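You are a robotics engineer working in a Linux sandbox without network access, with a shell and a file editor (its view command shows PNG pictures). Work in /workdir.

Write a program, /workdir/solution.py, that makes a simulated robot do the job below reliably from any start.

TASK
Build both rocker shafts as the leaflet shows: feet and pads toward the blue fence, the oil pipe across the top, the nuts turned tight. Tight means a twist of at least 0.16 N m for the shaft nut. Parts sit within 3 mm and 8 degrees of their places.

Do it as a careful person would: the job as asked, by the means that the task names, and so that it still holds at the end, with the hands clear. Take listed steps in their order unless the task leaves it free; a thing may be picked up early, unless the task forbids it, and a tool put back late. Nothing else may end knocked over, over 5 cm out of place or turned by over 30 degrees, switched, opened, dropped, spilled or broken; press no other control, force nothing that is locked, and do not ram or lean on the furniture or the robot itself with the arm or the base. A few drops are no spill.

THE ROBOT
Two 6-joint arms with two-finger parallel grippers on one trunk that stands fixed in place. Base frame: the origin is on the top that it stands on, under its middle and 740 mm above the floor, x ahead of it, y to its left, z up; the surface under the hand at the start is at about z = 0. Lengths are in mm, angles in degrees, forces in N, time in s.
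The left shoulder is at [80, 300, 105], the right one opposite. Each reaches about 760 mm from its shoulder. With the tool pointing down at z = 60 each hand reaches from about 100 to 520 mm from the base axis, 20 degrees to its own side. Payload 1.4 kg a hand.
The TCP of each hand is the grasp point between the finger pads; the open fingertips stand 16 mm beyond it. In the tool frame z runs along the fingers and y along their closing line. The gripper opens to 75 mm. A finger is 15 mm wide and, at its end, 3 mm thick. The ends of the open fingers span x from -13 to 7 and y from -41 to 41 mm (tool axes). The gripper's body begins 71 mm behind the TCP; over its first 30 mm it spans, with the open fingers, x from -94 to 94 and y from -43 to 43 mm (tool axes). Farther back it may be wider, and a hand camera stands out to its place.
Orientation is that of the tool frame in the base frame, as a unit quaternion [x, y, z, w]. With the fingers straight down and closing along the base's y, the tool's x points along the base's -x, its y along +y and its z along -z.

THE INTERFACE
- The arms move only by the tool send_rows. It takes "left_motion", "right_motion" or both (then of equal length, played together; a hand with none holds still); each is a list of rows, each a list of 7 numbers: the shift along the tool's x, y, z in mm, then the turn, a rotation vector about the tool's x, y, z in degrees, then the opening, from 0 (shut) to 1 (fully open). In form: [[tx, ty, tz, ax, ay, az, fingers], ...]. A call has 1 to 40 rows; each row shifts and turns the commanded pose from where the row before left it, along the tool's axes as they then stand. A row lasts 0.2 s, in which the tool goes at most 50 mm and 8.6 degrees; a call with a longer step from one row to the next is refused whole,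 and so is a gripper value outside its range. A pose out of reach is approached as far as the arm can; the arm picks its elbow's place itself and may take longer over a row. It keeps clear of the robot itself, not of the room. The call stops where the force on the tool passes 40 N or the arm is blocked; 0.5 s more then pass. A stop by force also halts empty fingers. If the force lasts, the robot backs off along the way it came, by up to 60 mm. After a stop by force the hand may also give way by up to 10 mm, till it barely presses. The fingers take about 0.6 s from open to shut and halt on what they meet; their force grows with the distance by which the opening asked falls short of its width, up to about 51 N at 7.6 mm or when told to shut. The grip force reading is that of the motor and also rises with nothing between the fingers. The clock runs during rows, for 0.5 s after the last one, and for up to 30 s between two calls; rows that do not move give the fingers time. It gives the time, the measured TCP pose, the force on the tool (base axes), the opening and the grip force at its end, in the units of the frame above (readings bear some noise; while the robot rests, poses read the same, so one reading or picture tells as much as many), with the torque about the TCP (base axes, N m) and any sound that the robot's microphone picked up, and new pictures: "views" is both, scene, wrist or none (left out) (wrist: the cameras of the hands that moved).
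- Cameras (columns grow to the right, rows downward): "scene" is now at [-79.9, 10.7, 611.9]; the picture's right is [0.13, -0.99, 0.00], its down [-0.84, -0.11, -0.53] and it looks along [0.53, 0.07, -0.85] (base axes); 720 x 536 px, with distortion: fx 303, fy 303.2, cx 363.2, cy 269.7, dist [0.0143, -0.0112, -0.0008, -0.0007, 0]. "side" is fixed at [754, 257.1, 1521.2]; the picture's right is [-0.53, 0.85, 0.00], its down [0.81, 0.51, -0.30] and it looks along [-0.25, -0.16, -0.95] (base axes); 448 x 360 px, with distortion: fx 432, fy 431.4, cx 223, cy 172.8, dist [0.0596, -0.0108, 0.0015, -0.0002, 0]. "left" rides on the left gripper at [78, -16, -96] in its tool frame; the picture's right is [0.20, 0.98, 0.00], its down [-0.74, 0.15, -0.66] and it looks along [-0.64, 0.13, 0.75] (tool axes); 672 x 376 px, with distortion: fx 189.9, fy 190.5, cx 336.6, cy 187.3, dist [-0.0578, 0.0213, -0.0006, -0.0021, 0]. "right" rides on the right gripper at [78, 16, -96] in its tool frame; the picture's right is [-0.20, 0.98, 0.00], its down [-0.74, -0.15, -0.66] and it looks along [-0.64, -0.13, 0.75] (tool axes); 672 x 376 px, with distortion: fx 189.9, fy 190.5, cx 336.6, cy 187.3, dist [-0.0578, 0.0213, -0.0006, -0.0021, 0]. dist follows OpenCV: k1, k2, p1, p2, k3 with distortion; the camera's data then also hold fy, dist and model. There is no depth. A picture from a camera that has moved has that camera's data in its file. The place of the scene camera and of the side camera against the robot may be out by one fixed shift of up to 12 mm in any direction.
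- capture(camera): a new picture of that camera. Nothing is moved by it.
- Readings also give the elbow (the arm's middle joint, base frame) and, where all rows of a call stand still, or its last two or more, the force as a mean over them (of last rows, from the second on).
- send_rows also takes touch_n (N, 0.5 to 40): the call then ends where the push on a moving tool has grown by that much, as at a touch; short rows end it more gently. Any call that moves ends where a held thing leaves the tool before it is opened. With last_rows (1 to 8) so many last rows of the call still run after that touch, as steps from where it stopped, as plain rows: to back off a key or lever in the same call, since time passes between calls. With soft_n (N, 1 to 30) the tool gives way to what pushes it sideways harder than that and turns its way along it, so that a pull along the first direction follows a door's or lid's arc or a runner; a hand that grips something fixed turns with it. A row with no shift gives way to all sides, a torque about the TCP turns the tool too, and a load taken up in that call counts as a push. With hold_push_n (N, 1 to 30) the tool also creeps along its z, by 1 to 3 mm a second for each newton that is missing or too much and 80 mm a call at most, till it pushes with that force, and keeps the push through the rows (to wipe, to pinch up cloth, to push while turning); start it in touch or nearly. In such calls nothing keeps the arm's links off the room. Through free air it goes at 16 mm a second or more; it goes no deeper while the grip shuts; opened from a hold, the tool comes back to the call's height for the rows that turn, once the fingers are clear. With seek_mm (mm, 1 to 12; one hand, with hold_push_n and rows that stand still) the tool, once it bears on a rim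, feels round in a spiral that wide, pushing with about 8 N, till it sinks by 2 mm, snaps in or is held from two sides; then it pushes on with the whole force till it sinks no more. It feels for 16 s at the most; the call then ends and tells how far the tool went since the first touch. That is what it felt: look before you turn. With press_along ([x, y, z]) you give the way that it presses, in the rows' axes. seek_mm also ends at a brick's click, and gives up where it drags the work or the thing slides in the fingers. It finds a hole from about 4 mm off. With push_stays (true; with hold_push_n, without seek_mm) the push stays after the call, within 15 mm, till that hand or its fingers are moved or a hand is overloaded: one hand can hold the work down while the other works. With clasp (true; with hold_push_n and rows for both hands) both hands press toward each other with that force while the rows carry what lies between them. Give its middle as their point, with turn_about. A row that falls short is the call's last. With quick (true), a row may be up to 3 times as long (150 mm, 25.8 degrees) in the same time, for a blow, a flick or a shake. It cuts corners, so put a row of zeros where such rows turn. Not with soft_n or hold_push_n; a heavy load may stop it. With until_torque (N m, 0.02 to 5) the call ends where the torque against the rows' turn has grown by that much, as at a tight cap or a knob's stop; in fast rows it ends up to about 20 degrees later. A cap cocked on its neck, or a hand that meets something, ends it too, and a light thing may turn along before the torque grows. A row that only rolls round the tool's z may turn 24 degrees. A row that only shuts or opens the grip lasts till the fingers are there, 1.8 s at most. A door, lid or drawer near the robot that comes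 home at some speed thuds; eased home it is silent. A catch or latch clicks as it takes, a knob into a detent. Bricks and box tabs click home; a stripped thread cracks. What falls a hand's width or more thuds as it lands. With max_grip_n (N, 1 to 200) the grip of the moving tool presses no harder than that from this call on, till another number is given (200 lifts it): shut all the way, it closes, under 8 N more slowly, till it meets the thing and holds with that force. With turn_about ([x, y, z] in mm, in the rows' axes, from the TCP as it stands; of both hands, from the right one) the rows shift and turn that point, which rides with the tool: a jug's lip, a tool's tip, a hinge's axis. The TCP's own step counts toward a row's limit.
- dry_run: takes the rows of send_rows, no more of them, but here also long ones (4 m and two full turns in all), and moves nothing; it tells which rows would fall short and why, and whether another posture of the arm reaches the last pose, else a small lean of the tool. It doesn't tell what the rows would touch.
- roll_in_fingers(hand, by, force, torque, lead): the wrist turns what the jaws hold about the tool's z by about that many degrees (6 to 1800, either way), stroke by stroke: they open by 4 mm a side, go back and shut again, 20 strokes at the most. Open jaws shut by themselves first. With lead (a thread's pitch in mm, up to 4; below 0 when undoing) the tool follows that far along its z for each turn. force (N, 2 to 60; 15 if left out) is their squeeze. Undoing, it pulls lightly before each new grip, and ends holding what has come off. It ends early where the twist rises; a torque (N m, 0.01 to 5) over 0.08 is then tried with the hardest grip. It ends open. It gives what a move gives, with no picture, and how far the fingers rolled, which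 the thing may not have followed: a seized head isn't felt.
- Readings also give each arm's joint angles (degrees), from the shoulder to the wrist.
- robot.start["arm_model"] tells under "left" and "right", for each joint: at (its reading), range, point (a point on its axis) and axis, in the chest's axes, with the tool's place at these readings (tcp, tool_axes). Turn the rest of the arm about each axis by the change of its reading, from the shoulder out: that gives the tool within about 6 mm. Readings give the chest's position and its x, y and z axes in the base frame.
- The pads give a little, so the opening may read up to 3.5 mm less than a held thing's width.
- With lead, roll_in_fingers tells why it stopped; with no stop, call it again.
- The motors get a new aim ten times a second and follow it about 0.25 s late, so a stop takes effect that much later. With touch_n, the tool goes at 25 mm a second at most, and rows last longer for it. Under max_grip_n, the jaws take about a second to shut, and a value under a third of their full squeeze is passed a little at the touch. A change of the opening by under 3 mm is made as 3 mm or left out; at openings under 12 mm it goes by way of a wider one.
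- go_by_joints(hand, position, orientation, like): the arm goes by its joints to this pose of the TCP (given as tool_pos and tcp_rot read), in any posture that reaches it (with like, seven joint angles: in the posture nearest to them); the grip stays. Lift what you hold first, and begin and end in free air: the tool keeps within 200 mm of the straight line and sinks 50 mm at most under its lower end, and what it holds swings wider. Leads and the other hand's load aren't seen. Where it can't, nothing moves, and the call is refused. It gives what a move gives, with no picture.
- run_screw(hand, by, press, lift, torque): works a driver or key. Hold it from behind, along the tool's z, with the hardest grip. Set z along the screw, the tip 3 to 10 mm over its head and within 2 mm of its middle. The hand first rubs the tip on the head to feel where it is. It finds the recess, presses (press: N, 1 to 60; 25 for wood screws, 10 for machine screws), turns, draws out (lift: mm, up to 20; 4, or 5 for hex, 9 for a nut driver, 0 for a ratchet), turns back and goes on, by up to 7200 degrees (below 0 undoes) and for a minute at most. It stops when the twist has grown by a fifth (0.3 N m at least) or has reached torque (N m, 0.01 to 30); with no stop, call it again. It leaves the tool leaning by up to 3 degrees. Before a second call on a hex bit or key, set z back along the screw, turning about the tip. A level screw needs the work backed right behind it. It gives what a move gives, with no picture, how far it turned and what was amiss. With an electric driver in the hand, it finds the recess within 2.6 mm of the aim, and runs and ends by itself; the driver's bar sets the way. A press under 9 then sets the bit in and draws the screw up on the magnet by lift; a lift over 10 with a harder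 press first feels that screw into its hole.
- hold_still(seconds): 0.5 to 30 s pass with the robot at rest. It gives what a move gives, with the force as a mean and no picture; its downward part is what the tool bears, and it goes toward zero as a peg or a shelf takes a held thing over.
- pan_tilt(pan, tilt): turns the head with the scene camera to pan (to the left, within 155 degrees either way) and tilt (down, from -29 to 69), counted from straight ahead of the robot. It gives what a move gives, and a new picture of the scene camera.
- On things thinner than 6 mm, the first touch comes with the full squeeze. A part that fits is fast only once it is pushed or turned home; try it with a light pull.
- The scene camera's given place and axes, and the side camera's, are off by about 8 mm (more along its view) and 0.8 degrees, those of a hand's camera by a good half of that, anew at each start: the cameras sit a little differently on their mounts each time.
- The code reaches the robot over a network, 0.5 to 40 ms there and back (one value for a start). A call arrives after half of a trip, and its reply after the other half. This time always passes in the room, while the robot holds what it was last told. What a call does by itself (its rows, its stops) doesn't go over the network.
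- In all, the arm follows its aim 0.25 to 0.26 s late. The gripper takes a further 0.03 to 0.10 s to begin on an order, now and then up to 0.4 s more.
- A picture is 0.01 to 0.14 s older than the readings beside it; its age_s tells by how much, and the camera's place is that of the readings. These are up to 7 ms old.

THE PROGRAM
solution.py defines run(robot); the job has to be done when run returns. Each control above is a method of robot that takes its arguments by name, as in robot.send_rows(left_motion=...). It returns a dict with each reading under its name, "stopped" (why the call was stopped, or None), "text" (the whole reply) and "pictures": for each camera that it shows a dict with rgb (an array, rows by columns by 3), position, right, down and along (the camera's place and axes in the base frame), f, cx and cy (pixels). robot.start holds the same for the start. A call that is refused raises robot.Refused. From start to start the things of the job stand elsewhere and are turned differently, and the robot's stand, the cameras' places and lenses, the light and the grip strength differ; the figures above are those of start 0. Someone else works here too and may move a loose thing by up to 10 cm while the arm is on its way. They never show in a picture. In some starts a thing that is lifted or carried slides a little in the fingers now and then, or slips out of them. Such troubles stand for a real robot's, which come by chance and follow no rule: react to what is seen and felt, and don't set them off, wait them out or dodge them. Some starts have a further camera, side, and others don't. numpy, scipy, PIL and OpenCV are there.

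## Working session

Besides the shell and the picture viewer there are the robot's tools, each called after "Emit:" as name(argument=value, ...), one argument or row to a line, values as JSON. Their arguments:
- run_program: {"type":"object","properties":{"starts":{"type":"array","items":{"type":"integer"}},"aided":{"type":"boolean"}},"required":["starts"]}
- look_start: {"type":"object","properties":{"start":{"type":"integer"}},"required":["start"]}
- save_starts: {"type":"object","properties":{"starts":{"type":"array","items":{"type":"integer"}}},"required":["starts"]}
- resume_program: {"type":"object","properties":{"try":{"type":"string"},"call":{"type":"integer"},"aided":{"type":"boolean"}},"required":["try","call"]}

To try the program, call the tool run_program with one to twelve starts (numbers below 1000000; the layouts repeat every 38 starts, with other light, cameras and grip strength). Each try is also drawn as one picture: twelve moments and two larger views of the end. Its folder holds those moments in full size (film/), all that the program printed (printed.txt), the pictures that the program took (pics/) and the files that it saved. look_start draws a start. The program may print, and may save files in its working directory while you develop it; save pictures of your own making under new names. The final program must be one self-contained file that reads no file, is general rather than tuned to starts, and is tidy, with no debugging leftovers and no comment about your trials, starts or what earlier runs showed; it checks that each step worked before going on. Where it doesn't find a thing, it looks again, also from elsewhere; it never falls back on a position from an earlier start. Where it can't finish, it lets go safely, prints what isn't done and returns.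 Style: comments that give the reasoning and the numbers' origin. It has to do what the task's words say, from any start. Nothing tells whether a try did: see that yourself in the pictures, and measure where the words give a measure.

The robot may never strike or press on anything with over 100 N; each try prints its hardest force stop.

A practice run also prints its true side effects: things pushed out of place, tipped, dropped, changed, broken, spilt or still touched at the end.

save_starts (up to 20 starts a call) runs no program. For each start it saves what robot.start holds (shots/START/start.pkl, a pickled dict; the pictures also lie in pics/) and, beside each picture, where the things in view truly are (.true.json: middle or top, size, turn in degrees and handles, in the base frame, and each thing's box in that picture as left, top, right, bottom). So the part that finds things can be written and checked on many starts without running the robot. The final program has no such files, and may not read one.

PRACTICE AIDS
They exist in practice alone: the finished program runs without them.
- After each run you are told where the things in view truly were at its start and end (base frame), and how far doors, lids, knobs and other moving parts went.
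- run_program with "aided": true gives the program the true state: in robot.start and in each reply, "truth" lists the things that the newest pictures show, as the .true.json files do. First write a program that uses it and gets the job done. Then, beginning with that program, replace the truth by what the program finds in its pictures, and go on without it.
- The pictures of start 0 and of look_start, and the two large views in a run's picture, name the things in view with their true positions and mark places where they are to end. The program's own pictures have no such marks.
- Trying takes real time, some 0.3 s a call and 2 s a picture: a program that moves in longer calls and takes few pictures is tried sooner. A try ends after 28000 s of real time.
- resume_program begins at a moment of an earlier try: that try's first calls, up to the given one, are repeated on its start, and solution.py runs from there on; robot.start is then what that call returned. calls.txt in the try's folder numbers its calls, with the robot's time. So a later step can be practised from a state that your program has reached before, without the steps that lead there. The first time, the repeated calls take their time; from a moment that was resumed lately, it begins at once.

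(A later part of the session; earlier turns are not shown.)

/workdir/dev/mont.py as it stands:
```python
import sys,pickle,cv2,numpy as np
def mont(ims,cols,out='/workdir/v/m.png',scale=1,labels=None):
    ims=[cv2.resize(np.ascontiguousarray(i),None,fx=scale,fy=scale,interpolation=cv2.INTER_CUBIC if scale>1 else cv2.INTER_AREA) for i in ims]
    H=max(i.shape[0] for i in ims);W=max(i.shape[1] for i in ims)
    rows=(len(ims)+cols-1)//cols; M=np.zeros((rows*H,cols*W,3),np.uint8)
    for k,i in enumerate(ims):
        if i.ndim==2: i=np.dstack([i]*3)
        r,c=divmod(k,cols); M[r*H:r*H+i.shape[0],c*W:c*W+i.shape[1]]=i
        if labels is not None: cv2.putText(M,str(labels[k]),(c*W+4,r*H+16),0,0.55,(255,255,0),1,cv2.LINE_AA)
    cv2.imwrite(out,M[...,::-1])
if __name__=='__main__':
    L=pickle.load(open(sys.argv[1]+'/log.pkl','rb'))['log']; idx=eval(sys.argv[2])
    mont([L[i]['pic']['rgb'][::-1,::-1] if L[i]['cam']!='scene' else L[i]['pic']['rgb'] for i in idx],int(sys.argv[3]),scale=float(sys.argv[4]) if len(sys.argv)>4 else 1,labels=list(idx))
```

```bash
cd /workdir; cat src/j_job.py; cat dev/h.py
```

```text
# ----------------------------------------------------------------------------
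# The job.
# ----------------------------------------------------------------------------
# The leaflet's steps, each for the IN and the EX shaft.
LAYERS = [(PEDESTAL, PEDESTAL), (WASHER, WASHER), (INLET, EXHAUST), (SLEEVE, SLEEVE),
          (INLET, EXHAUST), (WASHER, WASHER), (PEDESTAL, PEDESTAL), (PIPE,), (NUT, NUT)]
STEPS = [(kind, shaft) for layer in LAYERS for shaft, kind in enumerate(layer)]
ROCKERS = (INLET, EXHAUST)
RAISED = np.array([0.0, -10, 76, 79, 0, 0])     # the hand ahead, 280 mm up: over all but the leaflet
ASKEW = 4.0         # a rocker that is turned by more is set true; 8 degrees are allowed
GOOD = 12.0         # a mark from which a part is taken straight to its shaft
TRIES = 7


class Work:
    """The fixture, and the parts that are on it so far."""

    def __init__(self, fixture):
        self.fixture, self.fitted, self.tops = fixture, [], [SEAT_Z, SEAT_Z]

    def seat(self, kind, shaft):
        return self.fixture @ flat(0 if kind is PIPE else SHAFT_X[shaft], 0, self.tops[shaft])

    def add(self, part, shaft):
        self.fitted.append(part)
        for k in (0, 1) if part.kind is PIPE else (shaft,):
            self.tops[k] += part.kind.height

    def blocks(self):
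        return (fixture_blocks(self.fixture) + [b for x in SHAFT_X for b in shaft_blocks(self.fixture, x)]
                + [b for part in self.fitted for b in part.kind.blocks(part.frame)])

    def blockers(self, frame=np.eye(4), without=None):
        """The fitted parts and, last, the fixture, with their poses in this frame."""
        return [(shape, inv(frame) @ at) for shape, at in
                [(part.kind.shape, part.frame) for part in self.fitted if part is not without]
                + [(fixture_shape(), self.fixture)]]

    def sight(self, arm, view, search=((2, 800, 1.0),)):
        """Correct the arm by the fixture's edges in a picture of its camera; tells whether it could."""
        blockers = self.blockers(self.fixture)[:-1]
        if arm.kind is not None:
            blockers.append((arm.kind.shape, inv(self.fixture) @ arm.part))
        fit = arm.sight(view, fixture_shape(self.tops), self.fixture, blockers=blockers, search=search)
        note("  fixture", fit.x[:6], fit.support, fit.count, fit=fit)
        good = fit.support > FOUND + 0.05 and fit.count > 40
        if good:
            arm.learn(fit)
        return good

    def measure(self, arm, part, spread=1.0):
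        """How far a part is off its seat (x, y, z, yaw), or None if a picture doesn't show it there."""
        view, kind = arm.look(), part.kind
        self.sight(arm, view)
        camera, blockers = inv(view.frame) @ part.frame, self.blockers(part.frame, part)
        fit = Fit(view, kind.shape, lambda x: camera @ flat(*np.moveaxis(x, -1, 0)),
                  [0.6, 0.6, spread, 25 if kind is NUT else 9 if kind in ROCKERS else 1], blockers)
        fit.search(((1.5, 3000, 1.0),)).refine(CLOSE_WIDTHS)
        # The edges of a thin washer are much like those of the part under it; its brass isn't.
        doubt = colour_doubt(Part(kind, part.frame @ flat(*fit.x)), view, against_bench(view),
                             in_sight(inv(camera)[:3, 3], kind.face, blockers))
        note("  seated", kind.name, part.frame[2, 3], fit.x, fit.support, fit.count, "colour", doubt, fit=fit)
        return fit.x if fit.support > FOUND and (kind is not WASHER or doubt < 0.2) else None


class Job:
    def __init__(self, robot):
        self.robot = robot
        self.arms = {hand: Hand(robot, hand) for hand in SIDE}
        self.work, self.bench, self.busy, self.head_error = None, None, None, np.eye(4)

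    def room(self, without=None):
        """What is there to keep clear of."""
        return Room(self.work.blocks() + [b for part in self.bench.parts if part is not without
                                          for b in part.kind.blocks(part.frame)], self.bench.big)

    def airspace(self):
        """The room for travelling: loose parts may have been moved, so all the bench is kept clear of."""
        return Room(self.work.blocks() + [post(0, 0, 2000, 28)], self.bench.big)

    def use(self, arm):
        """One arm works at a time, and the other is parked."""
        if self.busy not in (None, arm):
            self.busy.travel(self.busy.parking, self.airspace(), self.busy.load_balls())
        if arm not in (None, self.busy):
            arm.command = None      # a stop of the other arm may have reset it
        self.busy = arm
        return arm

    # Looking round.
    def head_view(self, pan, tilt):
        return self.without_arms(View(self.robot.pan_tilt(pan=pan, tilt=tilt)["pictures"]["scene"]))

    def without_arms(self, view, own=None):
        """The view with the robot masked; own is the arm that carries the camera."""
        view.cover_blocks(TRUNK[1:])
        for arm in self.arms.values():
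            if arm is own:
                view.cover_balls(arm.balls()[len(body_balls(arm.hand)):])
            else:
                view.cover_balls(arm.balls() + (0, 0, 0, 8))
                view.cover(place(inv(view.frame) @ arm.tool, finger_balls(arm.gap + 20)[:, :3]))
        return view

    def head_views(self):
        """The whole bench: its sides with the arms raised ahead, its middle with the arms parked."""
        self.use(None)
        for arm in self.arms.values():
            arm.command = None
            arm.go_through([np.r_[arm.q[0], RAISED[1:]], RAISED])
        sides = [self.head_view(pan, 55) for pan in (60, -60)]
        for arm in self.arms.values():
            arm.command = None
            arm.go_through([np.r_[arm.parking[0], RAISED[1:]], arm.parking])
        return [self.head_view(pan, tilt) for pan, tilt in ((0, 55), (30, 50), (-30, 50))] + sides

    def overlook(self, views):
        self.bench.unseen[:] = 1
        for view in views:
            view.frame = view.frame @ self.head_error
            view.cover_blocks(self.work.blocks())
            self.bench.map_things(view)
        for view in views:
            self.bench.take_in(view, 4.0)

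    def take_in(self, arm, view):
        view.cover_blocks(self.work.blocks())
        self.bench.take_in(self.without_arms(view, arm), 2.8)

    def prepare(self):
        """Find the fixture, learn where the arms truly are, and find the parts."""
        support = 0.0
        for _ in range(2):
            views = self.head_views()
            for view in views:
                if support < 0.6:
                    found = find_fixture(view)
                    note("find", found[0], found[1][:2, 3] if found[0] else "")
                    if found[0] > support:
                        support, fixture, self.head_error = found
            if support > 0.4:
                break
        else:
            raise Trouble("the fixture isn't in sight")
        self.work, self.bench = Work(fixture), Bench(fixture)
        self.overlook(views)
        for arm in self.arms.values():
            self.calibrate(arm)
        self.survey()

    def calibrate(self, arm):
        """Look at the fixture from five postures, each time that in which the arm is least sure."""
        points = place(self.work.fixture, np.array([(x, y, z) for x in (-110, 0, 100)
                                                    for y, z in ((-40, 17), (27, 145), (27, 17), (-12, 90))], float))
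        postures, quality = lookouts(arm, self.airspace(), points, 5, np.ones(12), self.work.blockers(), 45)
        shown = (quality > 0).sum(1)
        postures, good = list(postures[shown >= min(8, np.sort(shown)[-10:].min())]), 0
        note("calibrate", arm.hand, len(postures))
        for _ in range(min(9, len(postures))):
            marks = ([np.trace(arm.chain.doubt(q)[:3, :3]) for q in postures] if good else
                     -norm((postures - np.median(postures, 0)) * JOINT_TRAVEL, axis=1))
            self.use(arm).travel(postures.pop(np.argmax(marks)), self.airspace())
            view = arm.look()
            good += self.work.sight(arm, view, ((3, 1000, 1.2), (1.5, 600, 0.4)) if good else (
                (6, 4000, 1.2), (4, 2000, 0.5), (2.5, 1500, 0.25), (1.5, 1000, 0.1)))
            if good > 2:
                self.take_in(arm, view)
            if good == 5:
                return
        if not good:
            raise Trouble("the %s hand's camera doesn't find the fixture" % arm.hand)

    def turn_camera_on(self, points, sizes, weights, blockers, move=False):
        """Bring a hand camera to where it shows most of these balls; gives that arm."""
        best = (-1.0, None, None)
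        for arm in sorted(self.arms.values(), key=lambda arm: arm is not self.busy):
            postures, quality = lookouts(arm, self.airspace(), points, sizes, weights, blockers)
            # Short ways are preferred, and so is the arm that is out already.
            ways = norm((postures - arm.q) * JOINT_TRAVEL, axis=1)
            marks = quality @ weights * (1 if arm is self.busy else 0.7) / (1 + ways / 3000 + 0.15 * (ways > 0))
            marks[ways < 60] *= not move
            if marks.max() > best[0]:
                best = (marks.max(), arm, postures[marks.argmax()])
            if best[0] > 0.75 * weights.sum():
                break
        _, arm, posture = best
        note("lookout", arm.hand, best[0] / weights.sum(), norm((posture - arm.q) * JOINT_TRAVEL))
        if (posture != arm.q).any():
            self.use(arm).travel(posture, self.airspace())
        if arm.opening < FULL_GAP:
            self.use(arm).grip(FULL_GAP)
        return arm

    def survey(self, kind=None):
        """Look round with the hands till the parts that are still needed, or those of one kind, are
        known for sure."""
        bench = self.bench
        needed = Counter(k for k, _ in STEPS[len(self.work.fitted):])
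        cells = BENCH[::4, ::4].reshape(-1, 3) + (0, 0, 10)
        cells = cells[(Room(self.work.blocks() + TRUNK, bench.big).gaps(np.c_[cells, 0 * cells[:, 0]], False) > 5)
                      & (cells[:, 0] > 20) & (np.min([norm(cells - b, axis=1) for b in BASE.values()], 0) < 800)]
        for _ in range(14):
            seen = Counter(part.kind for part in bench.parts)
            sure = Counter(part.kind for part in bench.parts if part.trust >= 1)
            open_kinds = [k for k in ([kind] if kind else KINDS) if sure[k] != needed[k]]
            doubtful = [part for part in bench.parts if part.trust < 1 or sure[part.kind] > needed[part.kind]]
            note("survey", [(k.name[:3], seen[k], sure[k], needed[k]) for k in open_kinds])
            if not open_kinds:
                break
            discs = np.vstack([np.zeros((0, 3))] + [part.outline() for part in doubtful])
            points = np.vstack([cells, np.c_[discs[:, :2], np.full(len(discs), 15)]])
            # Missing parts are sought near the work first; a doubtful part counts like 60 such cells.
            near = 1 / (1 + (norm(cells - self.work.fixture[:3, 3], axis=1) / 480) ** 6)
            weights = np.r_[near * (1.5 if any(seen[k] < needed[k] for k in open_kinds) else 0.05),
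                            [(60 if part.kind in open_kinds else 10) * min(part.trust, 1) ** 3 / len(part.kind.discs)
                             for part in doubtful for _ in part.kind.discs]]
            weights = weights * bench.look_up(bench.unseen, points)
            arm = self.turn_camera_on(points, np.r_[np.full(len(cells), 20), discs[:, 2] + 10], weights,
                                      self.work.blockers(), True)
            view = arm.look()
            self.work.sight(arm, view)
            self.take_in(arm, view)

    # Planning.
    def free_spots(self, kind, without, count):
        """Poses on the bench with room all round for a part of this kind."""
        draw = np.random.default_rng(len(self.work.fitted))
        spots = np.c_[draw.uniform(120, 520, 2000), draw.uniform(-450, 450, 2000), np.zeros(2000),
                      np.full(2000, (norm(kind.discs[:, :2], axis=1) + kind.discs[:, 2]).max())]
        gaps = self.room(without).gaps(spots, bench=False)
        spots = spots[(gaps > 22) & self.bench.is_bare(spots)][:count]
        return flat(*spots[:, :3].T, draw.uniform(0, 360, len(spots)))

    def plan(self, kind, seat):
        """The best way to get a part of this kind onto the seat.

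        Gives the loose part, the arm, the turn that it takes the part by, the hold, and either the
        pose on the shaft with the drop, or a place on the bench from where it can be taken better.
        """
        parts = [part for part in self.bench.parts if part.kind is kind]
        if not parts:
            raise Trouble("no %s is in sight" % kind.name)
        arms = list(self.arms.values())
        shaft = {arm: shaft_marks(arm.chain, self.room(), kind, seat) for arm in arms}
        source = {(part, arm): bench_marks(arm.chain, self.room(part), kind, part.frame[None])[0]
                  for part in parts for arm in arms}
        best = (-np.inf, None)
        for (part, arm), marks in source.items():
            mark, k = best_of(marks.max(0) + shaft[arm][0].max(0) + (arm is self.busy))
            i = shaft[arm][0][:, k].argmax()
            if mark > best[0]:
                best = (mark, (part, arm, kind.turns[marks[:, k].argmax()], kind.holds[k],
                               seat @ flat(0, 0, 0, kind.turns[i]), shaft[arm][1][i, k]))
        ideal = 25 + max(marks.max() for marks, _ in shaft.values())
        note("plan", kind.name, "direct", best[0], "ideal", ideal)
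        for part in parts if best[0] < ideal - GOOD else ():
            room, spots = self.room(part), self.free_spots(kind, part, 150 if len(kind.turns) < 3 else 40)
            onward = np.max([(bench_marks(arm.chain, room, kind, spots, shaft[arm][0].max(0))
                              + shaft[arm][0].max(0)).max((1, 2)) for arm in arms], 0)
            spots, onward = spots[np.argsort(-onward)[:30]], -np.sort(-onward)[:30]
            for arm in arms:
                taken = source[part, arm]
                marks = np.minimum(bench_marks(arm.chain, room, kind, spots, taken.max(0)), taken.max(0))
                mark, spot, i, k = best_of(np.minimum(marks + ideal - 25, onward[:, None, None])
                                           + 0.1 * (marks + onward[:, None, None]) - 5 - GOOD / 2)
                if mark > best[0]:
                    best = (mark, (part, arm, kind.turns[taken[:, k].argmax()], kind.holds[k],
                                   spots[spot] @ flat(0, 0, 0, kind.turns[i]), None))
        if best[1] is None:
            raise Trouble("no %s can be reached" % kind.name)
        note("  chosen", best[0], best[1][1].hand, best[1][0].frame[:2, 3], "pitch", best[1][3].pitch,
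             "heading", heading_of(best[1][3].tool), "to", best[1][4][:2, 3], yaw_of(best[1][4]), "drop", best[1][5])
        return best[1]

    # Doing.
    def put_on(self, kind, seat):
        """Bring a part to its shaft, by way of a better place on the bench where that is needed."""
        for _ in range(4):
            self.survey(kind)
            part, arm, turn_by, hold, goal, drop = self.plan(kind, seat)
            self.bench.parts.remove(part)
            self.use(arm).take(part, turn_by, hold, self.airspace())
            if drop is not None:
                return arm.thread(self.work, goal, drop, self.airspace())
            self.bench.parts.append(Part(kind, arm.set_down(goal, self.airspace()), 1.0))
        raise Trouble("the %s can't be got into a good grip" % kind.name)

    def inspect(self, part):
        """How far a part is off its seat, or None if it isn't there from two points of view."""
        kind = part.kind
        if kind is NUT:     # it may be anywhere on its thread
            part = Part(NUT, shifted(part.frame, (0, 0, 8)))
        rims = kind.shape.points[(kind.shape.radii == 0) & (kind.shape.points[:, 2] > kind.height / 2)]
        # A rocker's turn shows in its ends.
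        weights = 1 + (kind in ROCKERS) * np.abs(rims[:, 0]) / 10
        for move in (False, True):
            arm = self.turn_camera_on(place(part.frame, rims), 4, weights, self.work.blockers(without=part), move)
            off = self.work.measure(arm, part, 5 if kind is NUT else 1)
            if off is not None and (kind is NUT or abs(off[2]) < 2.5):
                return off
        return None

    def set_true(self, part, off):
        """A rocker is free on its shaft and may turn as it slides down."""
        for _ in range(3):
            if off is None or abs(off[3]) < ASKEW:
                break
            ways = {arm: arm.squaring_pose(part.frame, self.room()) for arm in self.arms.values()}
            arm = max(ways, key=lambda arm: ways[arm][0] + 3 * (arm is self.busy))
            if np.isfinite(ways[arm][0]):
                self.use(arm).square(self.work, part.frame, ways[arm][1], self.airspace())
                off = self.inspect(part)
        return off

    def tighten(self, seat):
        ways = {arm: widest_swing(arm.chain, self.room(), seat) for arm in self.arms.values()}
        arm = max(ways, key=lambda arm: ways[arm][0])
        note("  swing", arm.hand, ways[arm][0], ways[arm][1].pitch, ways[arm][2])
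        twist = self.use(arm).tighten(self.work, seat, *ways[arm][1:], self.airspace())
        print("A nut is tight, at %.2f N m." % twist)

    def recover(self):
        """Get the hand clear and empty; what it still holds goes back to where it lay."""
        arm = self.busy
        if arm is None:
            return
        if arm.kind is None or not arm.grips():
            arm.let_go(max(LET_GO, arm.opening - arm.width))
        arm.back_out()
        if arm.kind is not None:
            self.bench.parts.append(Part(arm.kind, arm.set_down(arm.source, self.airspace()), 0.5))

    def step(self, kind, shaft):
        """One step of the leaflet. After any trouble the bench is looked at anew."""
        part = Part(kind, self.work.seat(kind, shaft))
        for tries in range(TRIES):
            try:
                off = None
                if tries:
                    self.recover()
                    self.overlook(self.head_views())
                    if kind is NUT or sum(other.kind is kind for other in self.bench.parts) < sum(
                            k is kind for k, _ in STEPS[len(self.work.fitted):]):
                        off = self.inspect(part)    # a part that got away may have gone home by itself
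                if off is None:
                    self.put_on(kind, part.frame)
                    off = self.inspect(part)
                if off is None:
                    raise Trouble("the %s isn't on its seat" % kind.name)
                if kind is NUT:
                    self.tighten(part.frame)
                self.work.add(part, shaft)
                return
            except Trouble as trouble:
                print("Trying again, as %s." % trouble)
                note("TROUBLE", trouble)
        raise Trouble("the %s couldn't be fitted" % kind.name)

    def check_rockers(self):
        """Set all the rockers true; gives those that aren't."""
        askew = []
        for part in [part for part in self.work.fitted if part.kind in ROCKERS]:
            try:
                off = self.set_true(part, self.inspect(part))
            except Trouble as trouble:
                note("TROUBLE", trouble)
                off = None
                self.recover()
            if off is None or abs(off[3]) > 7:
                askew.append(part)
        return askew


def run(robot):
    job = Job(robot)
    try:
        job.prepare()
        for kind, shaft in STEPS:
            job.step(kind, shaft)
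        for part in job.check_rockers():
            print("Not done: an %s couldn't be set true." % part.kind.name)
    except Trouble as trouble:
        left = STEPS[len(job.work.fitted) if job.work else 0:]
        print("Stopped, as %s. Not fitted: %s." % (trouble, ", ".join(kind.name for kind, _ in left)))
    try:
        job.recover()
        job.use(None)
    except Trouble as trouble:
        print("The arm isn't parked, as %s." % trouble)

# ---- dev harness
import pickle,time,io,zlib,traceback
np.set_printoptions(suppress=True,linewidth=200,precision=1)
LOG=[]; CALLS=[]; NOTES=[]; SNAP={}
def note(*a,fit=None,parts=None):
    if parts is not None and hasattr(parts[0],'log'):
        l=parts[0].log; l['mask']=np.packbits(parts[0].mask); l['frame']=parts[0].frame.copy(); l['tag']+=' find'
        l['px']=np.vstack([np.zeros((0,2))]+[parts[0].project(place(p.frame,p.kind.shape.points[::2])) for p in parts[1]]); l['found']=[(p.kind.name,p.frame,p.trust,p.features) for p in parts[1]]
    s=' '.join('%.2f'%x if isinstance(x,(float,np.floating)) else str(x) for x in a)
    NOTES.append('%4d p%-3d %s'%(CALLS[-1]['n'] if CALLS else 0,len(LOG)-1,s))
    if fit is not None and hasattr(fit.view,'log'):
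        l=fit.view.log; l['px']=np.vstack([l.get('px',np.zeros((0,2))),fit.visible(fit.x)[1]]); l['tag']=(l['tag']+' '+str(a[0]).strip())[:28]
def look(self):
    p=self.robot.capture(camera=self.hand)['pictures'][self.hand]
    v=View(p); v.cover_gripper(self.mount,self.gap); v.frame=self.tool@self.mount
    p=dict(p); p['jpg']=cv2.imencode('.webp',p.pop('rgb'),[cv2.IMWRITE_WEBP_QUALITY,101])[1]
    LOG.append(dict(cam=self.hand,h=self.hand,tag='',pic=p,frame=v.frame.copy(),mount=self.mount,gap=self.gap,q=self.q.copy(),n=CALLS[-1]['n'],
       chain=dict(vars(self.chain)),kind=self.kind and self.kind.name,hold=self.hold)); v.log=LOG[-1]
    return v
Arm.look=look
class Spy:
    def __init__(s,robot,n=0): s.r=robot; s.start=robot.start; s.Refused=robot.Refused; s.n=n
    def __getattr__(s,name):
        def call(**k):
            out=getattr(s.r,name)(**k); s.n+=name!='dry_run'
            CALLS.append(dict(n=s.n,name=name,args=k,out={a:b for a,b in out.items() if a!='pictures'}))
            if out.get('stopped'): note('STOP',out['stopped'])
            if 'scene' in out.get('pictures',{}):
                p=dict(out['pictures']['scene']); p['jpg']=cv2.imencode('.webp',p.pop('rgb'),[cv2.IMWRITE_WEBP_QUALITY,101])[1]; LOG.append(dict(cam='scene',tag='scene',pic=p,n=s.n))
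            return out
        return call
_send=Arm.send
def send(self,commands,**o):
    try: return _send(self,commands,**o)
    finally: CALLS[-1].update(h=self.hand,cmds=np.array(commands),motors=self.motors.copy(),tool=self.tool)
Arm.send=send
CLS=lambda:{k:v for k,v in globals().items() if isinstance(v,type) and v.__module__==Arm.__module__}
def freeze(o):
    if isinstance(o,Kind): return ('@kind',o.name)
    if isinstance(o,Spy): return ('@robot',)
    if type(o).__name__ in CLS(): return ('@obj',type(o).__name__,id(o),{k:freeze(v) for k,v in vars(o).items() if k not in ('tones','slants','rgb','log')})
    if isinstance(o,list): return [freeze(x) for x in o]
    if isinstance(o,dict): return {k:freeze(v) for k,v in o.items()}
    return o.copy() if isinstance(o,np.ndarray) else o
def thaw(o,robot,seen):
    if isinstance(o,tuple) and o and isinstance(o[0],str) and o[0][:1]=='@':
        if o[0]=='@kind': return [k for k in KINDS if k.name==o[1]][0]
        if o[0]=='@robot': return robot
        if o[2] not in seen: seen[o[2]]=x=object.__new__(CLS()[o[1]]); vars(x).update({k:thaw(v,robot,seen) for k,v in o[3].items()})
        return seen[o[2]]
    if isinstance(o,list): return [thaw(x,robot,seen) for x in o]
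    if isinstance(o,dict): return {k:thaw(v,robot,seen) for k,v in o.items()}
    return o
def snap(job): SNAP[job.robot.n]=zlib.compress(pickle.dumps(freeze(job)),1); note('SNAP',job.robot.n,len(job.work.fitted),'clock',[c['out']['clock'] for c in CALLS if 'clock' in c['out']][-1:])
def restore(robot,run,n):
    job=thaw(pickle.loads(zlib.decompress(pickle.load(open('/workdir/runs/%s/log.pkl'%run,'rb'))['snap'][n])),robot,{})
    for a in job.arms.values(): a.command=None
    return job
def save(**k):
    pickle.dump(dict(log=LOG,calls=CALLS,snap=SNAP,**k),open('log.pkl','wb')); open('notes.txt','w').write('\n'.join(NOTES)+'\n')
_head=Job.head_view
def head_view(s,*a):
    v=_head(s,*a); v.log=LOG[-1]; return v
Job.head_view=head_view
_step,_run,_check=Job.step,run,Job.check_rockers
UPTO=99; RESUME=None; JOB=[]
def step(s,kind,shaft):
    JOB[:]=[s]; s.asked=getattr(s,'asked',0)+1
    if s.asked<=len(s.work.fitted): return
    snap(s)
    if len(s.work.fitted)>=UPTO: raise Trouble('enough')
    _step(s,kind,shaft)
def check(s): snap(s); return _check(s)
Job.step,Job.check_rockers=step,check
def run(robot):
    spy=Spy(robot,RESUME[1] if RESUME else 0)
    if RESUME:
        Job.__init__=lambda s,r:vars(s).update(vars(restore(r,*RESUME)),asked=0); Job.prepare=lambda s:None
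    try: _run(spy)
    except Exception: note('CRASH',traceback.format_exc()); raise
    finally: save(fixture=JOB and JOB[0].work.fixture,parts=JOB and [(p.kind.name,p.frame,p.trust) for p in JOB[0].bench.parts])
```

```bash
cd /workdir; wc -l runs/022_start*/notes.txt; grep -v "found\|  fixture" runs/022_start1/notes.txt | cut -c1-170 | sed -n 1,130p
```

```text
   309 runs/022_start0/notes.txt
   388 runs/022_start1/notes.txt
   881 runs/022_start2/notes.txt
   138 runs/022_start3/notes.txt
  1716 total
  13 p4   find 0.78 [365.2  50.5]
  13 p4   calibrate left 39
  24 p9   calibrate right 27
  36 p14  survey [('ped', 5, 1, 4), ('inl', 1, 0, 2), ('exh', 2, 1, 2), ('was', 4, 1, 4), ('sle', 2, 0, 2), ('nut', 1, 0, 2)]
  36 p14  lookout right 0.16 609.46
  38 p15  survey [('ped', 4, 1, 4), ('inl', 2, 0, 2), ('exh', 2, 1, 2), ('was', 4, 1, 4), ('sle', 2, 0, 2), ('nut', 1, 0, 2)]
  38 p15  lookout right 0.18 180.52
  40 p16  survey [('ped', 4, 1, 4), ('inl', 2, 1, 2), ('exh', 2, 1, 2), ('sle', 2, 0, 2), ('nut', 1, 1, 2)]
  40 p16  lookout right 0.10 165.31
  42 p17  survey [('ped', 4, 2, 4), ('inl', 2, 1, 2), ('exh', 2, 1, 2), ('sle', 2, 0, 2), ('nut', 1, 1, 2)]
  42 p17  lookout left 0.11 447.15
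  46 p18  survey [('ped', 4, 2, 4), ('exh', 2, 1, 2), ('sle', 2, 0, 2), ('nut', 2, 1, 2)]
  46 p18  lookout left 0.88 160.36
  48 p19  survey [('ped', 4, 2, 4), ('exh', 2, 1, 2), ('sle', 2, 0, 2)]
  48 p19  lookout left 0.21 1282.99
  50 p20  survey [('exh', 2, 1, 2), ('sle', 2, 0, 2)]
  50 p20  lookout left 0.22 927.11
  52 p21  survey [('sle', 2, 0, 2)]
  52 p21  lookout right 0.08 1029.21
  56 p22  survey [('sle', 2, 1, 2)]
  56 p22  lookout right 0.06 925.67
  58 p23  survey []
  58 p23  SNAP 58 0 clock [157.3]
  58 p23  survey []
  58 p23  plan pedestal direct 17.08 ideal 18.98
  58 p23    chosen 17.08 left [ 348. -232.] pitch 40 heading 90.00 to [365.6 115.5] -90.36 drop 30.10
  63 p24    see pedestal [ 0.7 -0.1  0.6 -0.   0.1  0.  -0.7  0.2  0.1] 0.65 colour 0.00
  65 p25    see pedestal [ 0.1  0.2  0.2 -0.  -0.1  0.   0.2  0.1  0.3] 0.67 colour 0.00
  66 p25    grasp off [-1.1  0.8 -1.1 -0.1  0.   0.3] gap 33.00
  68 p26    load [-0.  -0.   0.2 -0.1  1.7 -1. ] 0.62 wide [-0.3  0.  -1.6 -0.3 11.8 -1.3] 0.66
  70 p27    load [ 0.1 -0.1  0.1 -0.   0.3 -0.3] 0.67 wide [ 0.2  0.1 -1.8  0.1 10.   5.1] 0.72
  72 p28    load [-0.5  0.   0.1 -0.  -1.3  0.1] 0.66 wide [-1.6 -0.   0.3 -0.  -1.7  1.6] 0.68
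  74 p28    entry [ -0.1  -0.2 126.5  -0.2  -0.   -0.2] [ 3.  -3.3  2.7]
  75 p28    down 98.31 [-0.5  0.6 97.1 -0.   0.2 -0.1] [0.8 0.6 1.8]
  76 p28    down 70.10 [-0.   0.4 71.3  0.3 -0.  -0.1] [ 1.6 -0.4  2.1]
  79 p28  lookout left 0.90 239.09
  82 p29    seated pedestal 40.00 [-0.3  0.2  1.3  0.3] 0.81 60 colour 0.00
  82 p29  SNAP 82 1 clock [213.4]
  82 p29  survey []
  82 p29  plan pedestal direct 17.98 ideal 18.48
  82 p29    chosen 17.98 right [ 235.3 -271.7] pitch 35 heading 90.00 to [364.8 -14.5] -90.36 drop 34.10
  88 p30    see pedestal [ 0.1 -0.1  0.1  0.   0.1 -0.  -2.2  0.3 -0.8] 0.71 colour 0.00
  91 p31    see pedestal [ 0.2  0.   0.1  0.  -0.1 -0.  -0.1  1.  -0.2] 0.70 colour 0.00
  93 p31    grasp off [-0.4  0.6 -0.1  0.1 -0.1  0.2] gap 33.00
  95 p32    load [ 0.2 -0.1  0.4  0.  -0.5 -1.2] 0.77 wide [ 0.4 -0.1  0.3 -0.  -0.5 -1.7] 0.77
  97 p33    load [ 0.2  0.1 -0.4  0.   1.2 -0.3] 0.70 wide [ 0.2  0.1 -0.3  0.2  2.4  0.1] 0.67
 101 p34    load [-0.4  0.1  0.1  0.  -0.8 -0.1] 0.71 wide [-1.6  0.1  0.4  0.1 -0.8 -0. ] 0.71
 103 p34    entry [ -2.3  -0.5 125.8   0.3  -0.1   0.2] [ 1.3 -0.8  3.1]
 104 p34    down 99.96 [ -0.6   1.1 100.6   0.5   0.2  -0.1] [3.6 4.8 0.9]
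 105 p34    down 74.10 [-1.1  1.3 79.   0.5  0.4 -0.1] [0.4 3.2 8.5]
 108 p34  lookout right 0.92 231.00
 111 p35    seated pedestal 40.00 [ 0.   0.3  1.8 -0.8] 0.77 61 colour 0.00
 111 p35  SNAP 111 2 clock [276.1]
 111 p35  survey []
 111 p35  plan washer direct 21.98 ideal 21.98
 111 p35    chosen 21.98 right [ 455.  -128.5] pitch 40 heading -0.00 to [365.6 115.5] 29.64 drop 16.10
 114 p36    see washer [-0.4 -0.1 -0.4  0.  -0.  -0.  -0.6  3.1  0. ] 0.86 colour 0.00
 117 p37    see washer [-0.3 -0.  -0.7  0.  -0.  -0.   0.3 -0.3  0. ] 0.83 colour 0.30
 118 p37    grasp off [-1.3 -0.  -1.5 -0.1 -0.1 -0.1] gap 29.90
 120 p38    load [ 0.2  0.   0.1 -0.   2.   0. ] 0.84 wide [ 0.9  0.  -0.1 -0.   2.3  0. ] 0.85
 122 p39    load [ 0.1  0.1 -0.   0.   0.1 -0. ] 0.84 wide [ 1.3  0.1 -0.3  0.2 -0.  -0. ] 0.84
 125 p40    load [-0.  -0.   0.1 -0.   0.2  0. ] 0.77 wide [-0.7 -0.  -3.1  0.7 13.5 -3. ] 0.87
 128 p40    entry [  0.    2.7 140.3   0.3  -1.6   0.3] [2.4 4.1 3.9]
 130 p41    load [ 0.  -0.  -0.3  0.1  0.5 -0. ] 0.87 wide [ 0.4 -0.  -0.3  0.6  0.7 -0.1] 0.87
 135 p41    entry [  0.3   3.3 139.8   0.6  -1.5   0.3] [2.6 3.1 4.2]
 137 p42    load [ 0.  -0.  -0.2  0.1  0.2 -0. ] 0.86 wide [ 0.6  0.  -0.2  0.8  0.2 -0. ] 0.86
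 142 p42    entry [  0.7   2.6 139.5   0.3  -1.4   0.1] [1.7 3.5 3.5]
 144 p43    load [ 0.   0.   0.   0.1  0.4 -0. ] 0.87 wide [ 0.8 -0.   0.   0.5  0.4 -0.1] 0.87
 146 p43    entry [  0.4   3.1 139.8   0.6  -1.6   0.5] [2.6 4.6 4.1]
 148 p44    load [ 0.1 -0.  -0.1  0.1  0.2 -0. ] 0.87 wide [ 0.8 -0.  -0.1  0.5  0.1 -0. ] 0.87
 151 p44    entry [  0.3   3.3 139.6   0.6  -2.1   0.3] [2.6 4.3 2.7]
 153 p45    load [ 0.1 -0.  -0.   0.1 -0.1  0. ] 0.87 wide [ 0.9 -0.  -0.   0.4 -0.1  0. ] 0.87
 158 p45    entry [  0.6   3.2 139.6   0.6  -1.8   0.3] [2.7 3.8 3.5]
 159 p45  TROUBLE the washer doesn't go on
 162 p45    set down [-2.4  0.4 -1.5  0.3  0.7 -0.1]
 179 p50  survey [('was', 4, 3, 4)]
 179 p50  lookout right 0.58 506.54
 183 p51  survey [('was', 4, 3, 4)]
 183 p51  lookout right 0.18 769.50
 185 p52  survey []
 185 p52  plan washer direct 21.98 ideal 21.98
 185 p52    chosen 21.98 right [ 454.5 -190.6] pitch 40 heading -0.00 to [365.6 115.5] 29.64 drop 16.10
 188 p53    see washer [-0.  -0.  -0.  -0.   0.   0.  -1.1  1.8  0. ] 0.88 colour 0.00
 191 p54    see washer [ 0.2  0.2 -0.2  0.  -0.  -0.   0.9 -0.8  0. ] 0.83 colour 0.30
 193 p54    grasp off [ 0.5 -0.6 -0.1  0.5 -0.  -0. ] gap 29.90
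 195 p55    load [ 0.3  0.1  0.6  0.   1.8 -0. ] 0.82 wide [ 1.5  0.1  0.1  0.2  2.6 -0.2] 0.82
 197 p56    load [ 0.   0.  -0.4  0.   1.4 -0. ] 0.81 wide [ 0.7  0.  -0.8  0.3  2.5 -0.2] 0.81
 200 p57    load [ 0.   0.  -0.1  0.   0.1 -0. ] 0.77 wide [-0.8  0.  -2.7  0.6 11.8 -2.4] 0.88
 202 p57    entry [  1.9  -0.1 139.5   0.4  -1.4  -0.4] [3.7 3.3 3.2]
 204 p58    load [ 0.  -0.  -0.2  0.1  0.5 -0. ] 0.90 wide [ 0.2 -0.  -0.2  0.5  0.7 -0.1] 0.90
 209 p58    entry [  0.8   2.7 139.7   0.4  -1.6   0.1] [2.9 3.7 3.6]
 211 p59    load [ 0.  -0.   0.   0.1  0.1 -0. ] 0.89 wide [ 0.2 -0.   0.   0.3  0.   0. ] 0.89
 214 p59    entry [  0.3   3.5 139.8  -0.   -1.6   0. ] [3.1 4.1 3.6]
 216 p60    load [ 0.  -0.   0.   0.1  0.1 -0. ] 0.90 wide [ 0.1 -0.   0.   0.4  0.1 -0. ] 0.90
 221 p60    entry [  0.7   2.4 139.7   0.4  -1.8   0.2] [2.7 3.7 3.9]
 223 p61    load [ 0.  -0.  -0.1  0.1  0.   0. ] 0.89 wide [ 0.2 -0.  -0.   0.3 -0.1  0. ] 0.89
 225 p61    entry [  0.8   2.2 140.    0.3  -1.9   0.1] [4.4 3.  3.7]
 227 p62    load [ 0.  -0.   0.1  0.1  0.   0. ] 0.90 wide [ 0.2 -0.   0.1  0.4 -0.   0. ] 0.90
 232 p62    entry [  1.3   2.9 139.6  -0.1  -1.3  -0. ] [1.1 1.8 2.6]
 233 p62  TROUBLE the washer doesn't go on
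 236 p62    set down [-3.2  0.1 -1.4 -0.1  0.7  0.3]
 253 p67  survey [('was', 4, 3, 4)]
 253 p67  lookout right 0.64 461.06
 257 p68  survey [('was', 4, 3, 4)]
 257 p68  lookout right 0.88 121.12
 259 p69  survey [('was', 4, 3, 4)]
 259 p69  lookout right 0.26 757.98
 261 p70  survey [('was', 4, 3, 4)]
 261 p70  lookout right 0.07 161.41
 263 p71  survey [('was', 4, 3, 4)]
 263 p71  lookout right 0.18 190.60
 265 p72  survey []
 265 p72  plan washer direct 21.98 ideal 21.98
 265 p72    chosen 21.98 right [ 453.4 -252.3] pitch 40 heading -0.00 to [365.6 115.5] 29.64 drop 16.10
 268 p73    see washer [-0.3 -0.  -0.3  0.  -0.  -0.   0.3  0.2  0. ] 0.86 colour 0.00
 270 p74    see washer [ 0.5 -0.   0.1 -0.   0.   0.   0.9  0.1  0. ] 0.85 colour 0.30
 275 p74    grasp off [-4.1  0.1  0.6 -0.3 -1.2  0. ] gap 30.80
 277 p75    load [ 0.1 -0.1 -1.2  0.   1.4 -0. ] 0.84 wide [ 0.3 -0.1 -1.3  0.   1.6 -0. ] 0.83
 279 p76    load [ 0.   0.  -0.1  0.   0.1 -0. ] 0.84 wide [ 0.3  0.  -0.3  0.4  0.6 -0.1] 0.83
 283 p77    load [-0.  -0.  -0.1 -0.   0.4  0. ] 0.76 wide [-1.3 -0.  -3.1  0.6 14.  -3. ] 0.86
 288 p77    entry [  3.    2.5 140.3   0.6  -2.2   0. ] [3.2 4.  2.5]
 290 p78    load [-0.  -0.  -0.1  0.1  0.   0. ] 0.86 wide [-0.3 -0.  -0.1  0.5 -0.1  0. ] 0.86
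 295 p78    entry [  2.9   2.5 139.9   0.6  -1.8   0.1] [5.6 4.9 2.7]
 297 p79    load [-0.  -0.  -0.1  0.1  0.4 -0. ] 0.86 wide [-0.1 -0.  -0.1  0.4  0.7 -0.1] 0.86
 302 p79    entry [  2.5   3.5 139.9   0.7  -1.9   0.3] [4.6 5.4 3.1]
 304 p80    load [ 0.  -0.  -0.1  0.1  0.1 -0. ] 0.88 wide [ 0.1 -0.  -0.1  0.5  0.1 -0. ] 0.88
 309 p80    entry [  2.8   2.4 140.    0.9  -2.2   0.2] [3.9 5.1 2.1]
 311 p81    load [-0.  -0.   0.1  0.1  0.   0. ] 0.88 wide [-0.1 -0.   0.1  0.5 -0.   0. ] 0.89
 316 p81    entry [  2.8   2.9 140.    0.9  -2.2   0.1] [4.8 4.7 1.8]
 318 p82    load [-0.  -0.   0.1  0.1 -0.2  0. ] 0.87 wide [ 0.1 -0.   0.2  0.3 -0.9  0.1] 0.87
```

```bash
cd /workdir; cat dev/sh.py dev/calls.py dev/ed.py; cat dev/lib.py | head -60; cat dev/t12.py
```

```text
# show logged pictures: sh.py run "[idx]" cols scale [crop]
from lib import *
L=pickle.load(open(sys.argv[1]+'/log.pkl','rb'))['log']
if len(sys.argv)<3: print([(i,l['tag']) for i,l in enumerate(L)]); sys.exit()
idx=eval(sys.argv[2]); sc=float(sys.argv[4]); x0,x1,y0,y1=eval(sys.argv[5]) if len(sys.argv)>5 else (0,720,0,536); ims=[]
for i in idx:
    l=L[i]; im=unpack(l)['pic']['rgb']; px=l.get('px',np.zeros((0,2)))
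    if 'mask' in l: im=np.where(logview(l).mask[...,None]>0,im//2+np.array([50,0,0],np.uint8),im)
    if l['cam']!='scene': im=im[::-1,::-1]; px=np.array([671,375])-px
    ims.append(draw(im[y0:y1,x0:x1],px-[x0,y0],sc))
mont(ims,int(sys.argv[3]),labels=[f"{i} {L[i]['tag']}" for i in idx])
from lib import *
C=pickle.load(open(sys.argv[1]+'/log.pkl','rb'))['calls']
a,b=(int(sys.argv[2]),int(sys.argv[3])) if len(sys.argv)>2 else (0,9999)
import re
for c in C:
    if not a<=c['n']<=b or c['name']=='capture': continue
    o=c['out']; extra=[l for l in o['text'].split('\n') if not re.match(r'(left_|right_|clock|chest|head)',l)]
    s=f"{c['n']} {c['name'][:4]} t={o['clock']}"
    if 'cmds' in c: s+=f" {c['h'][0]} n={len(c['cmds'])} lag {np.round(c['cmds'][-1]-c['motors'],1)} q {np.round(c['motors']).astype(int)} F {o[c['h']+'_wrist_force']}"
    print(s,' | '.join(extra)[:400])
def sub(f,a,b):
    f='/workdir/'+f; s=open(f).read(); assert s.count(a)==1,(f,a,s.count(a)); open(f,'w').write(s.replace(a,b))
def cut(f,a,b,new):
    "replace from the start of a up to (not including) b"
    f='/workdir/'+f; s=open(f).read(); assert s.count(a)==1,(f,a,s.count(a)); i=s.index(a); j=s.index(b,i+1) if b else len(s); open(f,'w').write(s[:i]+new+s[j:])
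import glob,pickle,json,sys,time
for _f in sorted(glob.glob('/workdir/src/[a-y]_*.py')): exec(compile(open(_f).read(),_f,'exec'))
sys.path.insert(0,'/workdir/dev')
from mont import mont
from edge import draw
np.set_printoptions(suppress=True,linewidth=170,precision=2)
def start(s): return pickle.load(open(f'/workdir/shots/{s}/start.pkl','rb'))
ALLT=pickle.load(open('/workdir/dev/allt.pkl','rb'))
class FakeRobot:
    Refused=Exception
    def __init__(s,start): s.start=start
def put(arm,pic,lag=None):
    """set an offline arm to the posture at which the picture was taken"""
    v=View(pic); m=inverse(arm.hand,v.frame@inv(nominal_mount(arm.hand))); arm.chain.moved(norm((m-arm.motors)*JOINT_TRAVEL)); arm.motors=m
    arm.play=BACKLASH*np.clip((lag-m)/0.5,-1,1) if lag is not None else 0*m; arm.q=m-arm.play
    v.cover_gripper(arm.mount,arm.gap); v.frame=arm.tool@arm.mount; return v

def unpack(l):
    if 'jpg' in l['pic'] and 'rgb' not in l['pic']: l['pic']['rgb']=cv2.imdecode(l['pic']['jpg'],1)
    return l
def logview(l):
    v=View(unpack(l)['pic'])
    if l['cam']!='scene': v.cover_gripper(l['mount'],l['gap'])
    if 'frame' in l: v.frame=l['frame']
    if 'mask' in l: v.mask=np.unpackbits(l['mask'])[:v.mask.size].reshape(v.mask.shape)
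    return v
def note(*a,**k): pass
exec(open("/workdir/dev/lib.py").read())
for f in ('h','sim'): exec(compile(open(f'/workdir/dev/{f}.py').read(),f+'.py','exec'))
S=int(sys.argv[1]); r=Sim(start(S)); blind(S); t=time.time(); snap=lambda j:note('SNAP',len(j.work.fitted))
def save(**k): open(f'/tmp/notes{S}.txt','w').write('\n'.join(NOTES))
if len(sys.argv)>2: exec(sys.argv[2])
run(r); print(S,'robot s',round(r.t),'calls',len(CALLS),'rows',r.rows,'pics',r.pics,'cpu',round(time.time()-t),'staged',sum('drop None' in n for n in NOTES))
```

```bash
cd /workdir/dev; export OMP_NUM_THREADS=1; python calls.py ../runs/022_start1 120 136; python sh.py ../runs/022_start1 "[37,38,39,40,41,42]" 3 2.2 "(220,480,130,376)"
```

```text
121 send t=295.9 r n=14 lag [ 0.3 -0.3  0.2  0.2  0.8  0.4] q [57 30 57 55 19 17] F [-3.4, -5.9, -5.3] right joints allow a turn about the tool's z of: [100.0, -140.0]
123 send t=297.3 r n=3 lag [ 0.3 -2.3  2.2 -1.9  1.1  0.3] q [57 29 60 54 19 18] F [4.7, 7.3, 3.9] right joints allow a turn about the tool's z of: [100.0, -140.0]
124 send t=299.6 r n=9 lag [ 0.5 -1.4  0.6 -0.7 -0.2  0.3] q [57 27 68 48 18 17] F [3.6, 6.0, 2.7] right joints allow a turn about the tool's z of: [100.0, -140.0]
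126 send t=301.1 r n=3 lag [ 0.9 -1.8  1.2  1.1  0.8 -0.6] q [59 17 91 23 22 12] F [5.4, 6.6, 1.3] right joints allow a turn about the tool's z of: [110.0, -130.0]
127 send t=302.2 r n=3 lag [ 0.9 -1.8  1.2 -0.9  0.7 -0.4] q [59 16 91 22 22 11] F [4.9, 5.7, 1.3] right joints allow a turn about the tool's z of: [110.0, -130.0]
128 send t=308.3 r n=28 lag [ 0.4 -0.4  1.3 -0.8 -0.9  0.8] q [59 18 94 19 22 12] F [2.4, 4.1, 3.9] right joints allow a turn about the tool's z of: [100.0, -130.0]
129 send t=310.4 r n=8 lag [ 0.4 -1.3  1.1 -0.8  0.7  0.3] q [59 16 91 22 22 12] F [3.6, 5.2, 1.8] right joints allow a turn about the tool's z of: [100.0, -130.0]
131 send t=311.7 r n=3 lag [ 0.3 -1.   0.4 -0.2  0.6 -0.7] q [59 16 93 20 22 11] F [3.1, 5.4, 1.8] right joints allow a turn about the tool's z of: [110.0, -130.0]
132 send t=312.8 r n=3 lag [ 0.2 -0.8 -1.8  1.  -0.5 -0.5] q [59 16 92 20 22 11] F [-0.1, 0.0, -3.5] right joints allow a turn about the tool's z of: [110.0, -130.0]
133 send t=313.9 r n=3 lag [ 0.2 -0.7 -2.2  1.5 -0.7 -0.4] q [59 16 92 21 22 11] F [-0.9, -1.9, -2.3] right joints allow a turn about the tool's z of: [110.0, -130.0]
134 send t=315.0 r n=3 lag [ 0.1 -0.6 -1.7  1.1 -0.4 -0.3] q [59 16 91 21 22 11] F [-1.4, -2.2, -4.3] right joints allow a turn about the tool's z of: [110.0, -130.0]
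135 send t=321.1 r n=28 lag [ 0.4 -0.5  1.4 -0.7 -0.8  0.5] q [59 17 94 18 22 12] F [2.6, 3.1, 4.2] right joints allow a turn about the tool's z of: [100.0, -130.0]
136 send t=323.2 r n=8 lag [ 0.3 -1.5  1.  -0.7  0.6 -0.4] q [59 16 92 21 22 11] F [4.0, 5.8, 1.9] right joints allow a turn about the tool's z of: [110.0, -130.0]
```

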